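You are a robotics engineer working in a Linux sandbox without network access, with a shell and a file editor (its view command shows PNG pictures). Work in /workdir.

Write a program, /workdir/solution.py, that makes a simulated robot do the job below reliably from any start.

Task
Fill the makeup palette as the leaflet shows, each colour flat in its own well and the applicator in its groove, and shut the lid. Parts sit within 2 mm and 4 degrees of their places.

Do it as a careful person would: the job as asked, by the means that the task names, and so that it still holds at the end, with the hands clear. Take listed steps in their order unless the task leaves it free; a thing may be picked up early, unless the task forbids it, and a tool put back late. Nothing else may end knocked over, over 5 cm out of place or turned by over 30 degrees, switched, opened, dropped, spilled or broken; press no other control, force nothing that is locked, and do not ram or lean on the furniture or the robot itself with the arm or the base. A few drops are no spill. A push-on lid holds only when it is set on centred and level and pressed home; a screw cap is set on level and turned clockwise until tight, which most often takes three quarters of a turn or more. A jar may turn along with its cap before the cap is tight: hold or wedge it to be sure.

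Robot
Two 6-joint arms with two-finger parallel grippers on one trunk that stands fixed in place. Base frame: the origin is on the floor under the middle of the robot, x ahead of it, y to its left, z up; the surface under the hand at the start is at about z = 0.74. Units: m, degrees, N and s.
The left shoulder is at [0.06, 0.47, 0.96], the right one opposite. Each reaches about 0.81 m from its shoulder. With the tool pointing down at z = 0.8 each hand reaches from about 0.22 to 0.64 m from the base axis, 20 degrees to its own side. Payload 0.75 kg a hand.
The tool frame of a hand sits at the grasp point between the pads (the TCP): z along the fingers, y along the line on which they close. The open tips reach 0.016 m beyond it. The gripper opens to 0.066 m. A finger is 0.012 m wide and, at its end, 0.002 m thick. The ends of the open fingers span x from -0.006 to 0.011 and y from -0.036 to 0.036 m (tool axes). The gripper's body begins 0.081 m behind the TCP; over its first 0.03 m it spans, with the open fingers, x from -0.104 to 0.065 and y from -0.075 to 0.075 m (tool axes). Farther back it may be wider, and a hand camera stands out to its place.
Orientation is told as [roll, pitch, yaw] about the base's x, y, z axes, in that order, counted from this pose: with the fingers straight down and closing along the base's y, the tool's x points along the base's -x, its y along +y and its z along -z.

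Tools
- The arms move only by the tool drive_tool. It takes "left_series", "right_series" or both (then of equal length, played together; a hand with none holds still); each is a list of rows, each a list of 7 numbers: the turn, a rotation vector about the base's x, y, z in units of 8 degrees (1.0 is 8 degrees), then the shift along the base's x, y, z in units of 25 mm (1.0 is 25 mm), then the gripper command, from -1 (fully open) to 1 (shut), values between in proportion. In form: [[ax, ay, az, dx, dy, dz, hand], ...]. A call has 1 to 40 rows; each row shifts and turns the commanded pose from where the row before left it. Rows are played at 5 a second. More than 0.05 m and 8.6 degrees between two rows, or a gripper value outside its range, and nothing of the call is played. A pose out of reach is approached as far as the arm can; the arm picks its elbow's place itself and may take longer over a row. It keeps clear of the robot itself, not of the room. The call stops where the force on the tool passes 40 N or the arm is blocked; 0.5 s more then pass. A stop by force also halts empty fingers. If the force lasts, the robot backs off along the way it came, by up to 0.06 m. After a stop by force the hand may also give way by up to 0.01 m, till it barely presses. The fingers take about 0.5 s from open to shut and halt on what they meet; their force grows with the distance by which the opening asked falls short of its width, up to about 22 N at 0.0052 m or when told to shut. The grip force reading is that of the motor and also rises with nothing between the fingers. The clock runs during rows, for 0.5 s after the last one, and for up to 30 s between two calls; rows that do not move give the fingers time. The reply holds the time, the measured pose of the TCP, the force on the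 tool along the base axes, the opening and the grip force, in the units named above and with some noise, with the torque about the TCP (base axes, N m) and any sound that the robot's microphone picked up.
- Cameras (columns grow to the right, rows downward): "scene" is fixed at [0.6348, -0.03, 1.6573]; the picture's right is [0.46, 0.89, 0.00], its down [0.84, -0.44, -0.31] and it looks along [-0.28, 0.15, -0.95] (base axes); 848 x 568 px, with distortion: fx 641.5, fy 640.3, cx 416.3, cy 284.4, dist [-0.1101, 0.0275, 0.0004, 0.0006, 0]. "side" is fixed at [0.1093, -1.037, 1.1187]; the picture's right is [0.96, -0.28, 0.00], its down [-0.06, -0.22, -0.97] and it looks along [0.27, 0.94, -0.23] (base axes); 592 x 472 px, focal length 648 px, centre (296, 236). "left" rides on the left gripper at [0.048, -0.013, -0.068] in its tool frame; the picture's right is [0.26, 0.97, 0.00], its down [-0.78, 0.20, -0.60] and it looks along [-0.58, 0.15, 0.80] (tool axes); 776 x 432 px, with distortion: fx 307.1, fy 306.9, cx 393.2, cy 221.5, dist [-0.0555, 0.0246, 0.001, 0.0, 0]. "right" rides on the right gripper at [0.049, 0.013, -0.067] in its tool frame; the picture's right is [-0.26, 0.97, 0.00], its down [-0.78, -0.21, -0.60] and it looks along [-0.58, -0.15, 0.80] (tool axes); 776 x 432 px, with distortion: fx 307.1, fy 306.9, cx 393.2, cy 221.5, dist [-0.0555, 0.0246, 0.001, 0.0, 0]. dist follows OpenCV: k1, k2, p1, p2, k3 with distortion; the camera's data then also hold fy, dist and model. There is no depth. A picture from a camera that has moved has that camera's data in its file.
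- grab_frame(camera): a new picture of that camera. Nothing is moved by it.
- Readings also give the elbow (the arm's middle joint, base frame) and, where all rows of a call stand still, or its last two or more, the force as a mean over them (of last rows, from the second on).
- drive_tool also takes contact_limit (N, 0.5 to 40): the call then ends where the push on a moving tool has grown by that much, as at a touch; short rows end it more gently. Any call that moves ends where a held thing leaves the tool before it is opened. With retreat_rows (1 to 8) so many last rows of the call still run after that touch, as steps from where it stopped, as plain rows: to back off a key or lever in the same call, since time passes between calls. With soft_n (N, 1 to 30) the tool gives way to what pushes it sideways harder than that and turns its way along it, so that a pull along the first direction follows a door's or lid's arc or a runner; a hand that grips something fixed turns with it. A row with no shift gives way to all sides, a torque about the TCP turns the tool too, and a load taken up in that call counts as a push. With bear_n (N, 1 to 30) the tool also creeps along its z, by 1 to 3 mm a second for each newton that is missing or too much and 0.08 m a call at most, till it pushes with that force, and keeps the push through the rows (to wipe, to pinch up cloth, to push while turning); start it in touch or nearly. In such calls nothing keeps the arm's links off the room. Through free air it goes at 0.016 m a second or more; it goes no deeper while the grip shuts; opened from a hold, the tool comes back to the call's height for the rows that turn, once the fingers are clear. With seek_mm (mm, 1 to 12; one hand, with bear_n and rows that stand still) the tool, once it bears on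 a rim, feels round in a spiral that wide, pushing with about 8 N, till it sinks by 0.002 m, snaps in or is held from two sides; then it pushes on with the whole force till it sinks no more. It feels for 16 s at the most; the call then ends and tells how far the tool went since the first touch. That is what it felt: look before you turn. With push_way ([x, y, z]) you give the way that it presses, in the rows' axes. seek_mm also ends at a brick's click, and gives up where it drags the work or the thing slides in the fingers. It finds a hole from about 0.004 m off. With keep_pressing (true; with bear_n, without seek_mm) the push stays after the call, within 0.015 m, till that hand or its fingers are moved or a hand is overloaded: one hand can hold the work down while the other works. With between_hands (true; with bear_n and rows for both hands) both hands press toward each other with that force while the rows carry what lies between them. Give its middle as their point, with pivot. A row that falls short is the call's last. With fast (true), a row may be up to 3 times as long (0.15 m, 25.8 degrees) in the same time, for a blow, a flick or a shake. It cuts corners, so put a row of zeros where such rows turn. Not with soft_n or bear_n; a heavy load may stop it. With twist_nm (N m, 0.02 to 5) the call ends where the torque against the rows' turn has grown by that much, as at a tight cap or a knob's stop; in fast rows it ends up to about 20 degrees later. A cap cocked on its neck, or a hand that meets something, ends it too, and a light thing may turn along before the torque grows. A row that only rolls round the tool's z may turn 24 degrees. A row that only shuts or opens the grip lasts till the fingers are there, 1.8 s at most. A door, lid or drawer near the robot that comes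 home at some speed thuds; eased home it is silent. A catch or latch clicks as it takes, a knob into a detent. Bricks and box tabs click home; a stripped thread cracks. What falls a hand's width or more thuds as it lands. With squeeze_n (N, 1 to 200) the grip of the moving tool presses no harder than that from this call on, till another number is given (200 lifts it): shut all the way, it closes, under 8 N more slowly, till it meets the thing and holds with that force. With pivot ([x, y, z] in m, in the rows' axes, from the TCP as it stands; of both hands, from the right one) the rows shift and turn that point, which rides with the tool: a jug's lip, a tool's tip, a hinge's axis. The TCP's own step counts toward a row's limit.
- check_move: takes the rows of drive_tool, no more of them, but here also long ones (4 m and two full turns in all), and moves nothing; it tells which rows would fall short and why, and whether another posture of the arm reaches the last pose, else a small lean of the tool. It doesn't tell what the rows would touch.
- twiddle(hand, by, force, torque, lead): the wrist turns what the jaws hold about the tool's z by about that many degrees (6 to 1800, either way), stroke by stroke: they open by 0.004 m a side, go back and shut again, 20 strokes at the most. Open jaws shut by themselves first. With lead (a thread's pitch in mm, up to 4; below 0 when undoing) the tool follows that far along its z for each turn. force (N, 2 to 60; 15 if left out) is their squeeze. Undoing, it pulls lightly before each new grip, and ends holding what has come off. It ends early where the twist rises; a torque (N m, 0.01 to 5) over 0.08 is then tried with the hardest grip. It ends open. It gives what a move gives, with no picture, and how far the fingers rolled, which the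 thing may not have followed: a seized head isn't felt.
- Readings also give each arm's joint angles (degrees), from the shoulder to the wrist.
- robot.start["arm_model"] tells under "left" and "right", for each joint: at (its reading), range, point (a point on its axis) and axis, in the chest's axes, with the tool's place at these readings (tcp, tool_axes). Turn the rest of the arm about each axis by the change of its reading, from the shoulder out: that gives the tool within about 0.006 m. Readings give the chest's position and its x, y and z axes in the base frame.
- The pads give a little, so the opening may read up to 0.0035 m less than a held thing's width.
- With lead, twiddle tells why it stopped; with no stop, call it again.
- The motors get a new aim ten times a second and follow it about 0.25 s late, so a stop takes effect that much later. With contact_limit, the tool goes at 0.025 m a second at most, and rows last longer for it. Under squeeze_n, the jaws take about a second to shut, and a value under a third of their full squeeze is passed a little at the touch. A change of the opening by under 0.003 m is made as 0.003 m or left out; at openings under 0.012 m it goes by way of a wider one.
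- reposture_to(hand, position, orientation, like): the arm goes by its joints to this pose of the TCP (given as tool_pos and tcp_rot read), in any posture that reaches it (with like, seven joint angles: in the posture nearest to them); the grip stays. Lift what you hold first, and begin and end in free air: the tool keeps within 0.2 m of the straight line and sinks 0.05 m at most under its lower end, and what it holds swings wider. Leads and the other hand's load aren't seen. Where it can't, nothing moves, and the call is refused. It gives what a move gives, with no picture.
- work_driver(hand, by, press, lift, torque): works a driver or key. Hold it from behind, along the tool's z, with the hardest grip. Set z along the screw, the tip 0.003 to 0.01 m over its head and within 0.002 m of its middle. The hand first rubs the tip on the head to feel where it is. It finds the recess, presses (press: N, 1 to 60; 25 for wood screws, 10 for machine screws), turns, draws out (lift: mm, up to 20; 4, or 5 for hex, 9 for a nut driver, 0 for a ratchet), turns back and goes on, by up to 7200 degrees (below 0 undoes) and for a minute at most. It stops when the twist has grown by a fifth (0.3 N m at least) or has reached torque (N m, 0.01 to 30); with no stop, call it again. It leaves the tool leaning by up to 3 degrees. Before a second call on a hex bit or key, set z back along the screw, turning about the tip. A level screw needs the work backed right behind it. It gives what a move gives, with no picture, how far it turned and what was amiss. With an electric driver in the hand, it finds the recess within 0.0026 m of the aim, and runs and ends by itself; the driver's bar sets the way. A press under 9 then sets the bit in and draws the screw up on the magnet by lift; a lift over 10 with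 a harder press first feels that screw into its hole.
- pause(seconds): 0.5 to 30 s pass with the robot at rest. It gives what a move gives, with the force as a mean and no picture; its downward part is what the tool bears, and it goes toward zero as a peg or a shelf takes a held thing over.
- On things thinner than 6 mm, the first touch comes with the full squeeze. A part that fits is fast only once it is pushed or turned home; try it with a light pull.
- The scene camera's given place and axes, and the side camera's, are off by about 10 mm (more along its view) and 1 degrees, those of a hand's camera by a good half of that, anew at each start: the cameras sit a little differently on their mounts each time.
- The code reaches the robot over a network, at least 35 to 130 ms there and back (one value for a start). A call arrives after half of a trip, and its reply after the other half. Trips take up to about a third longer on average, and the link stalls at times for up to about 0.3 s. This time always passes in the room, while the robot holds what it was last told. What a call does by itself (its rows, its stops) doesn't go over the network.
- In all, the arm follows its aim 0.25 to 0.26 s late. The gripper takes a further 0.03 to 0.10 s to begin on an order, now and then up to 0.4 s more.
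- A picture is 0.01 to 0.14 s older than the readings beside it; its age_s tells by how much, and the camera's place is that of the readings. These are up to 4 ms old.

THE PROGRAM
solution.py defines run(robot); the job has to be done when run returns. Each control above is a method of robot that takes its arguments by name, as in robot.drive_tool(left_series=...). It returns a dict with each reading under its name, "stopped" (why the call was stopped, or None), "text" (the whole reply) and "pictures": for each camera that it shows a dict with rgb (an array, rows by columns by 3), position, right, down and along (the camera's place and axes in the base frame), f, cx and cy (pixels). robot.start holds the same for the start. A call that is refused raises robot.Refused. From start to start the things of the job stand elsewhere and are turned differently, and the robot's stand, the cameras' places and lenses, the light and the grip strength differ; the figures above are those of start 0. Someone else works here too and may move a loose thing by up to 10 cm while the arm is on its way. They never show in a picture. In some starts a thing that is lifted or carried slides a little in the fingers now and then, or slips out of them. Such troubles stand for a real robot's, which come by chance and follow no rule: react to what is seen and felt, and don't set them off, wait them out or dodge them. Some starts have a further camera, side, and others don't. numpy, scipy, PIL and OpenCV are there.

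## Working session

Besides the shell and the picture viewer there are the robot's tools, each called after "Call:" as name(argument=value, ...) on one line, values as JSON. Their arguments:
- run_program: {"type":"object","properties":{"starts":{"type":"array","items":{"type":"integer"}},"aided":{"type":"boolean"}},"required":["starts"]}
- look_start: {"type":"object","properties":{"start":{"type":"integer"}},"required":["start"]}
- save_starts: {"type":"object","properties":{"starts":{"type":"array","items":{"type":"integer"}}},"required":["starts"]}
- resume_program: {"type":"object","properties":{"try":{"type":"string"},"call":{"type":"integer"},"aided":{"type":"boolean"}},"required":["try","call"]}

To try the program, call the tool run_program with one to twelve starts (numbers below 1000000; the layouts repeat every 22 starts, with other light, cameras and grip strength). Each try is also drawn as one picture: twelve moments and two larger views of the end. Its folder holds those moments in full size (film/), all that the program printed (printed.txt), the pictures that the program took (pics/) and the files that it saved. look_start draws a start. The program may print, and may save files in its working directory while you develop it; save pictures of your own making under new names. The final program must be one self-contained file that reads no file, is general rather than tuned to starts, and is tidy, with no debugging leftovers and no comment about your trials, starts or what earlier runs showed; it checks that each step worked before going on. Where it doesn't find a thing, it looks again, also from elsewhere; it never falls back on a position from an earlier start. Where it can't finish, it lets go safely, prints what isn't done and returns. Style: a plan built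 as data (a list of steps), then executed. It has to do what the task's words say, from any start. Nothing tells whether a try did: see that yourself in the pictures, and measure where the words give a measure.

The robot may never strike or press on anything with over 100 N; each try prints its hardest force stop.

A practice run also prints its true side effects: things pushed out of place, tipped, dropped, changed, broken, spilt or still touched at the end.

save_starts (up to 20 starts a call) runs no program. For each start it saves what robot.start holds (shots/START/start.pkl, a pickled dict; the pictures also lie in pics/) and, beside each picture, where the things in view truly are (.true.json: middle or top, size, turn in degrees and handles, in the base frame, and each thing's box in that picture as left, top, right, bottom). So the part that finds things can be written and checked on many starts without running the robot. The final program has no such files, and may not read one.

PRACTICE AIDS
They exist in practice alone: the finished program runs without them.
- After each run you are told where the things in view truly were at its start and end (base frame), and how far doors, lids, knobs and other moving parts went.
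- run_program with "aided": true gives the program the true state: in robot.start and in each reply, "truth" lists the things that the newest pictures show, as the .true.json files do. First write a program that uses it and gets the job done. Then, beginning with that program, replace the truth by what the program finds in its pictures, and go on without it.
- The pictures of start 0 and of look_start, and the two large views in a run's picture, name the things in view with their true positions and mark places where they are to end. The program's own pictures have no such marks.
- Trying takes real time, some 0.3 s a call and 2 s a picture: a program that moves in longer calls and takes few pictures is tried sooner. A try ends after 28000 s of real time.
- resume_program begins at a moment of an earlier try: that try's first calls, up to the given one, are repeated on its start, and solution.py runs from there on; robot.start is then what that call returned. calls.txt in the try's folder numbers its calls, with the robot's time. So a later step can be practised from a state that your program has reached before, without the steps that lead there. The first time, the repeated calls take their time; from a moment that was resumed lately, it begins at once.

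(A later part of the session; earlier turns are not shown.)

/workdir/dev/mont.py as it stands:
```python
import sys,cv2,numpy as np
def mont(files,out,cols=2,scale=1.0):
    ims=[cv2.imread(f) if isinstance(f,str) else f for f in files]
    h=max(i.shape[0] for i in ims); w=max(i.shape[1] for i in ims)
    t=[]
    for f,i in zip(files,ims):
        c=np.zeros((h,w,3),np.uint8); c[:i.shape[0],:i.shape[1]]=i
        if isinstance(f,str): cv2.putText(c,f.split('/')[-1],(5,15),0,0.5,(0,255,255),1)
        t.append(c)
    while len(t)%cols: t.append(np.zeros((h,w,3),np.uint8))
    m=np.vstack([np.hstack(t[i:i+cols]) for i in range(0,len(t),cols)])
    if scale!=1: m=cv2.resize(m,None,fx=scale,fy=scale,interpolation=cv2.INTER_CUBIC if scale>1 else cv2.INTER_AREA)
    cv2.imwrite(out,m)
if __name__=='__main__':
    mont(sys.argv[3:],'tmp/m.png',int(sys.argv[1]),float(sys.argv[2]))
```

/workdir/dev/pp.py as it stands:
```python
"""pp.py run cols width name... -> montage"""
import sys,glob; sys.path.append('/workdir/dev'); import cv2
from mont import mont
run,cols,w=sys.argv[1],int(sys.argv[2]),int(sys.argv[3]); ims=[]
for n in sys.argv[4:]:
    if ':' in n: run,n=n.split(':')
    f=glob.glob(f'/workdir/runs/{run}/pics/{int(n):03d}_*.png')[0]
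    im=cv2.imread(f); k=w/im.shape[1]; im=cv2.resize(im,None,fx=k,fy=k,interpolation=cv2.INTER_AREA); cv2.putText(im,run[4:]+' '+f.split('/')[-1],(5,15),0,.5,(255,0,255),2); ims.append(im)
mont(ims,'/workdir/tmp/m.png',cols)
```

View /workdir/tmp/ends.png

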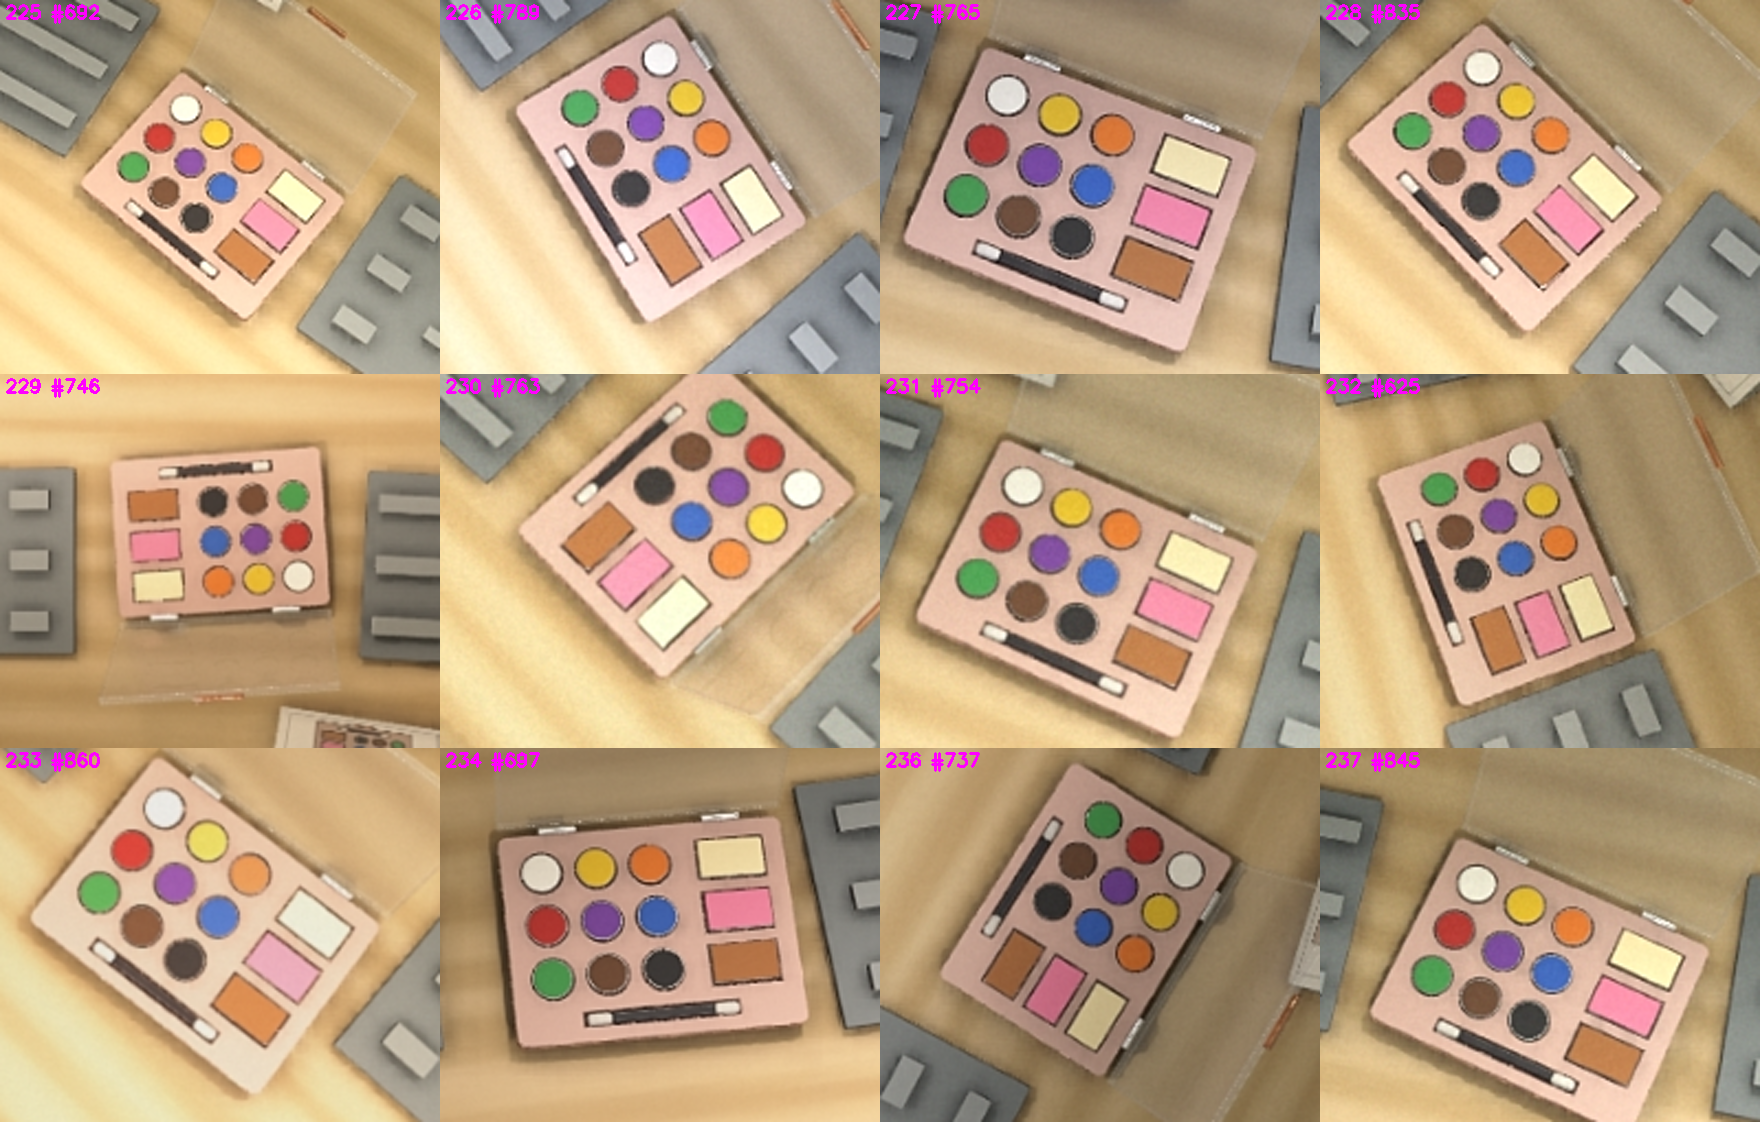

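```bash
cd /workdir; ls runs/037_start233/pics | grep png | sort -n | tail -62 | tr '\n' ' '; echo; ls runs/037_start237/pics | grep png | sort -n | sed -n 28,56p | tr '\n' ' '; echo; for s in 233 236; do ls runs/037_start$s/pics | grep png | sort -n | sed -n 5,14p | tr '\n' ' '; echo; done
a=$(ls runs/037_start233/pics | grep -E '(left|right).png' | sort -n | tail -2 | cut -d_ -f1); python3 dev/pp.py 037_start227 3 640 51 81 101 125 760 037_start225:571 037_start233:$(echo $a | cut -d' ' -f1) $(echo $a | cut -d' ' -f2) 7
```

```text
424_left.png 465_right.png 467_right.png 482_right.png 484_right.png 497_right.png 499_right.png 504_right.png 506_right.png 521_right.png 523_right.png 538_right.png 540_right.png 544_right.png 546_right.png 563_right.png 565_right.png 586_right.png 588_right.png 591_right.png 594_right.png 597_right.png 599_right.png 613_right.png 615_right.png 630_right.png 632_right.png 635_right.png 637_right.png 639_scene.png 642_right.png 644_right.png 688_right.png 690_right.png 705_right.png 707_right.png 723_right.png 725_right.png 728_right.png 730_right.png 732_scene.png 735_right.png 737_right.png 771_right.png 773_right.png 789_right.png 791_right.png 808_right.png 810_right.png 815_right.png 817_right.png 833_right.png 835_right.png 854_right.png 856_right.png 860_scene.png 864_right.png 866_right.png 870_right.png 872_right.png 875_right.png 877_right.png 
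153_right.png 170_right.png 172_right.png 176_scene.png 181_left.png 183_left.png 224_right.png 226_right.png 245_scene.png 249_right.png 256_left.png 261_right.png 265_left.png 270_right.png 272_scene.png 276_left.png 278_left.png 320_right.png 322_right.png 325_scene.png 329_right.png 331_right.png 355_right.png 357_right.png 373_right.png 375_right.png 379_left.png 382_left.png 396_left.png 
007_scene.png 011_right.png 013_right.png 016_right.png 018_right.png 021_scene.png 025_right.png 027_right.png 030_right.png 032_right.png 
007_scene.png 011_right.png 013_right.png 015_right.png 018_right.png 021_right.png 024_scene.png 029_right.png 031_right.png 034_right.png 
```

View /workdir/tmp/m.png

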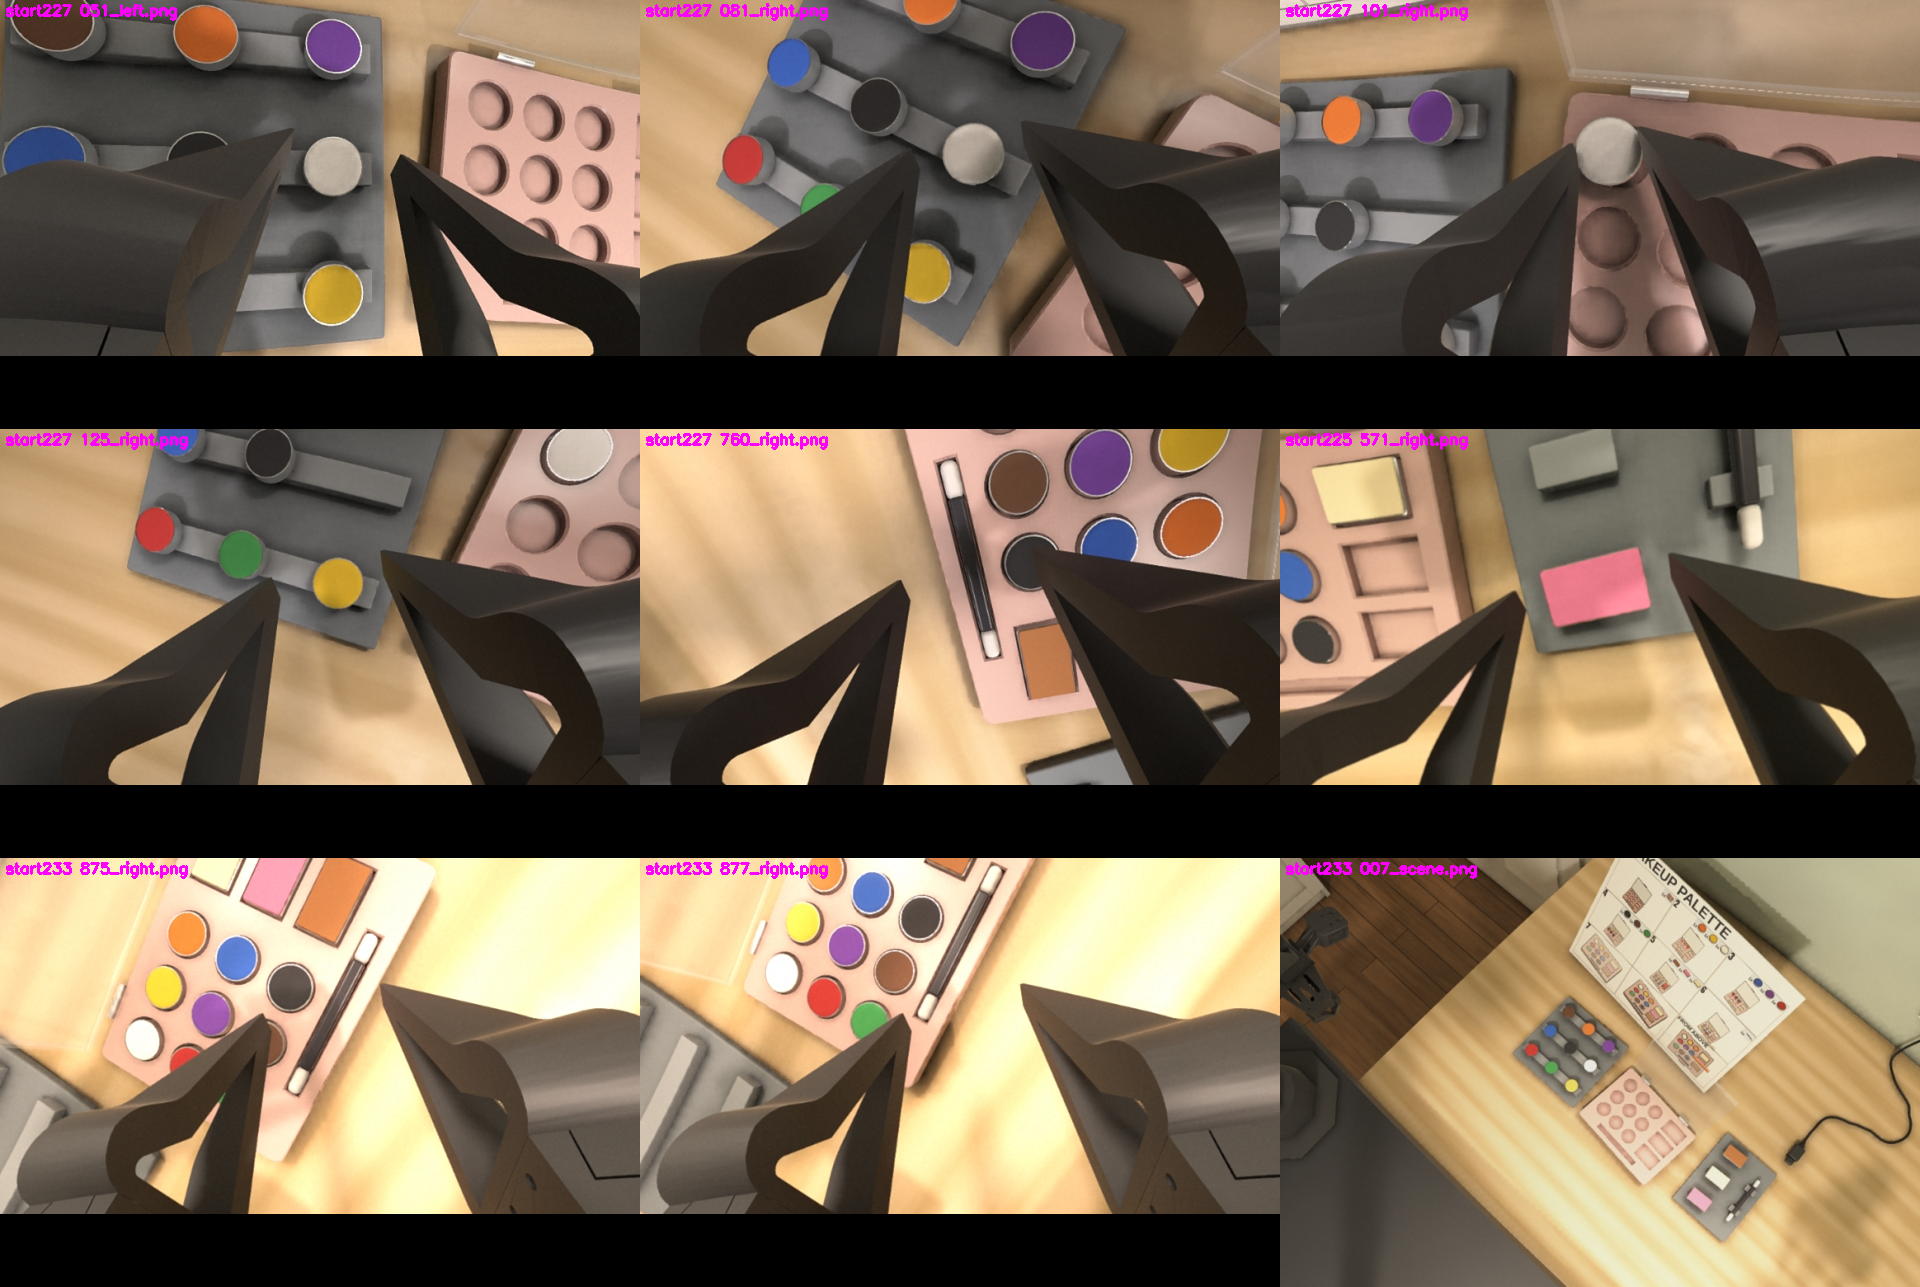

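```bash
cd /workdir; python3 dev/pp.py 037_start233 4 480 7 16 18 21 037_start236:7 18 21 24; cmp solution.py tmp/final_037.py && echo "file is the one that was run"; grep -nE "dbg|truth|open\(|pickle|imwrite|TODO|trial|earlier run" solution.py; grep -nE "^(import|from) " solution.py; grep -n "print(" solution.py; wc -l solution.py
```

```text
file is the one that was run
5:import copy
6:from collections import defaultdict, namedtuple
7:from contextlib import suppress
8:from functools import partial
9:from itertools import chain, islice, product
11:import cv2
12:import numpy as np
13:from numpy.linalg import inv, norm
14:from scipy.spatial.transform import Rotation
1809:            print(f"{step.name}: {trouble}")
1821:    print("Not done: " + "; ".join(not_done) if not_done else "The palette is filled and shut.")
1821 solution.py
```

View /workdir/tmp/m.png

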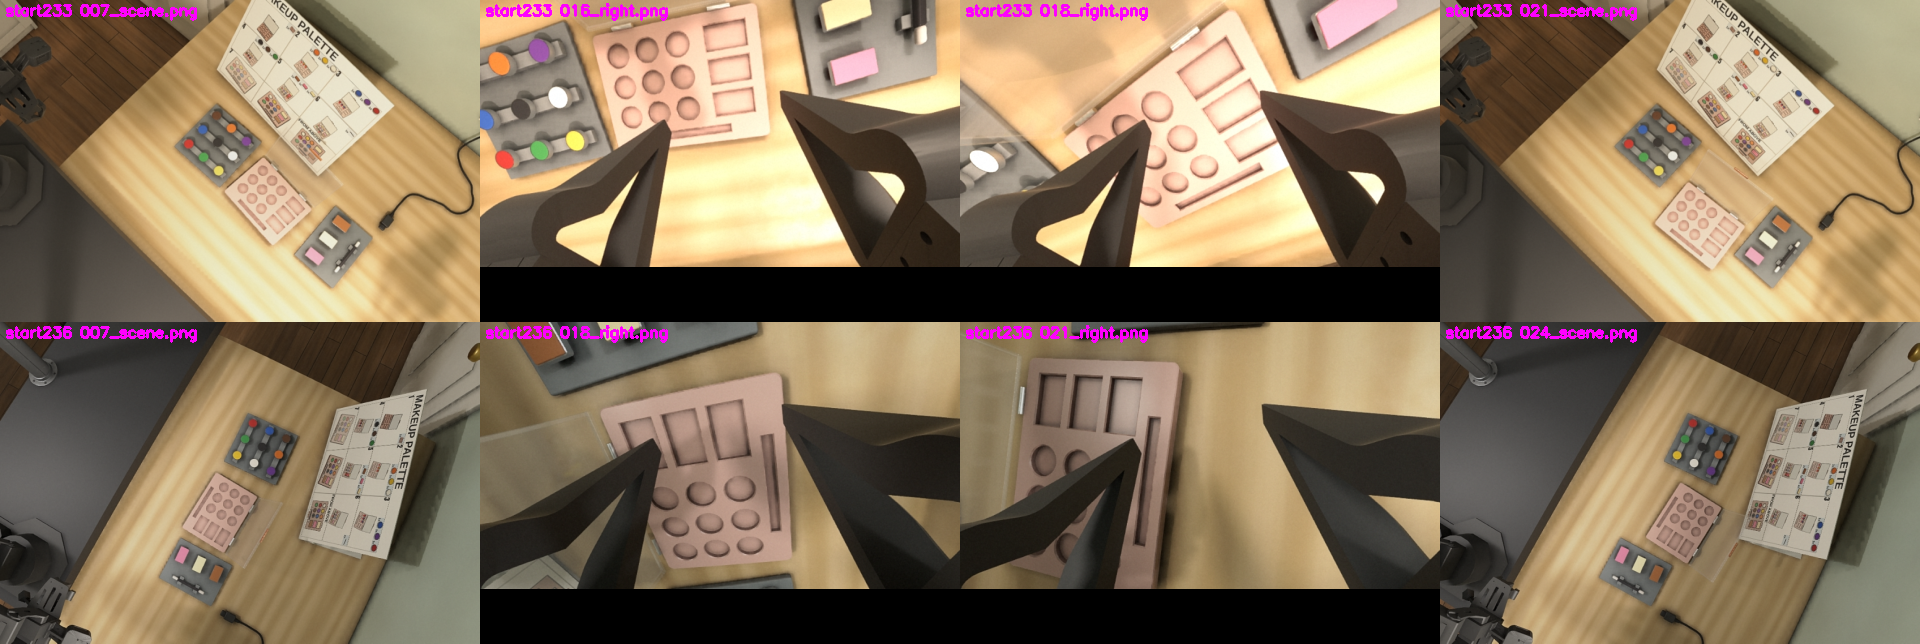

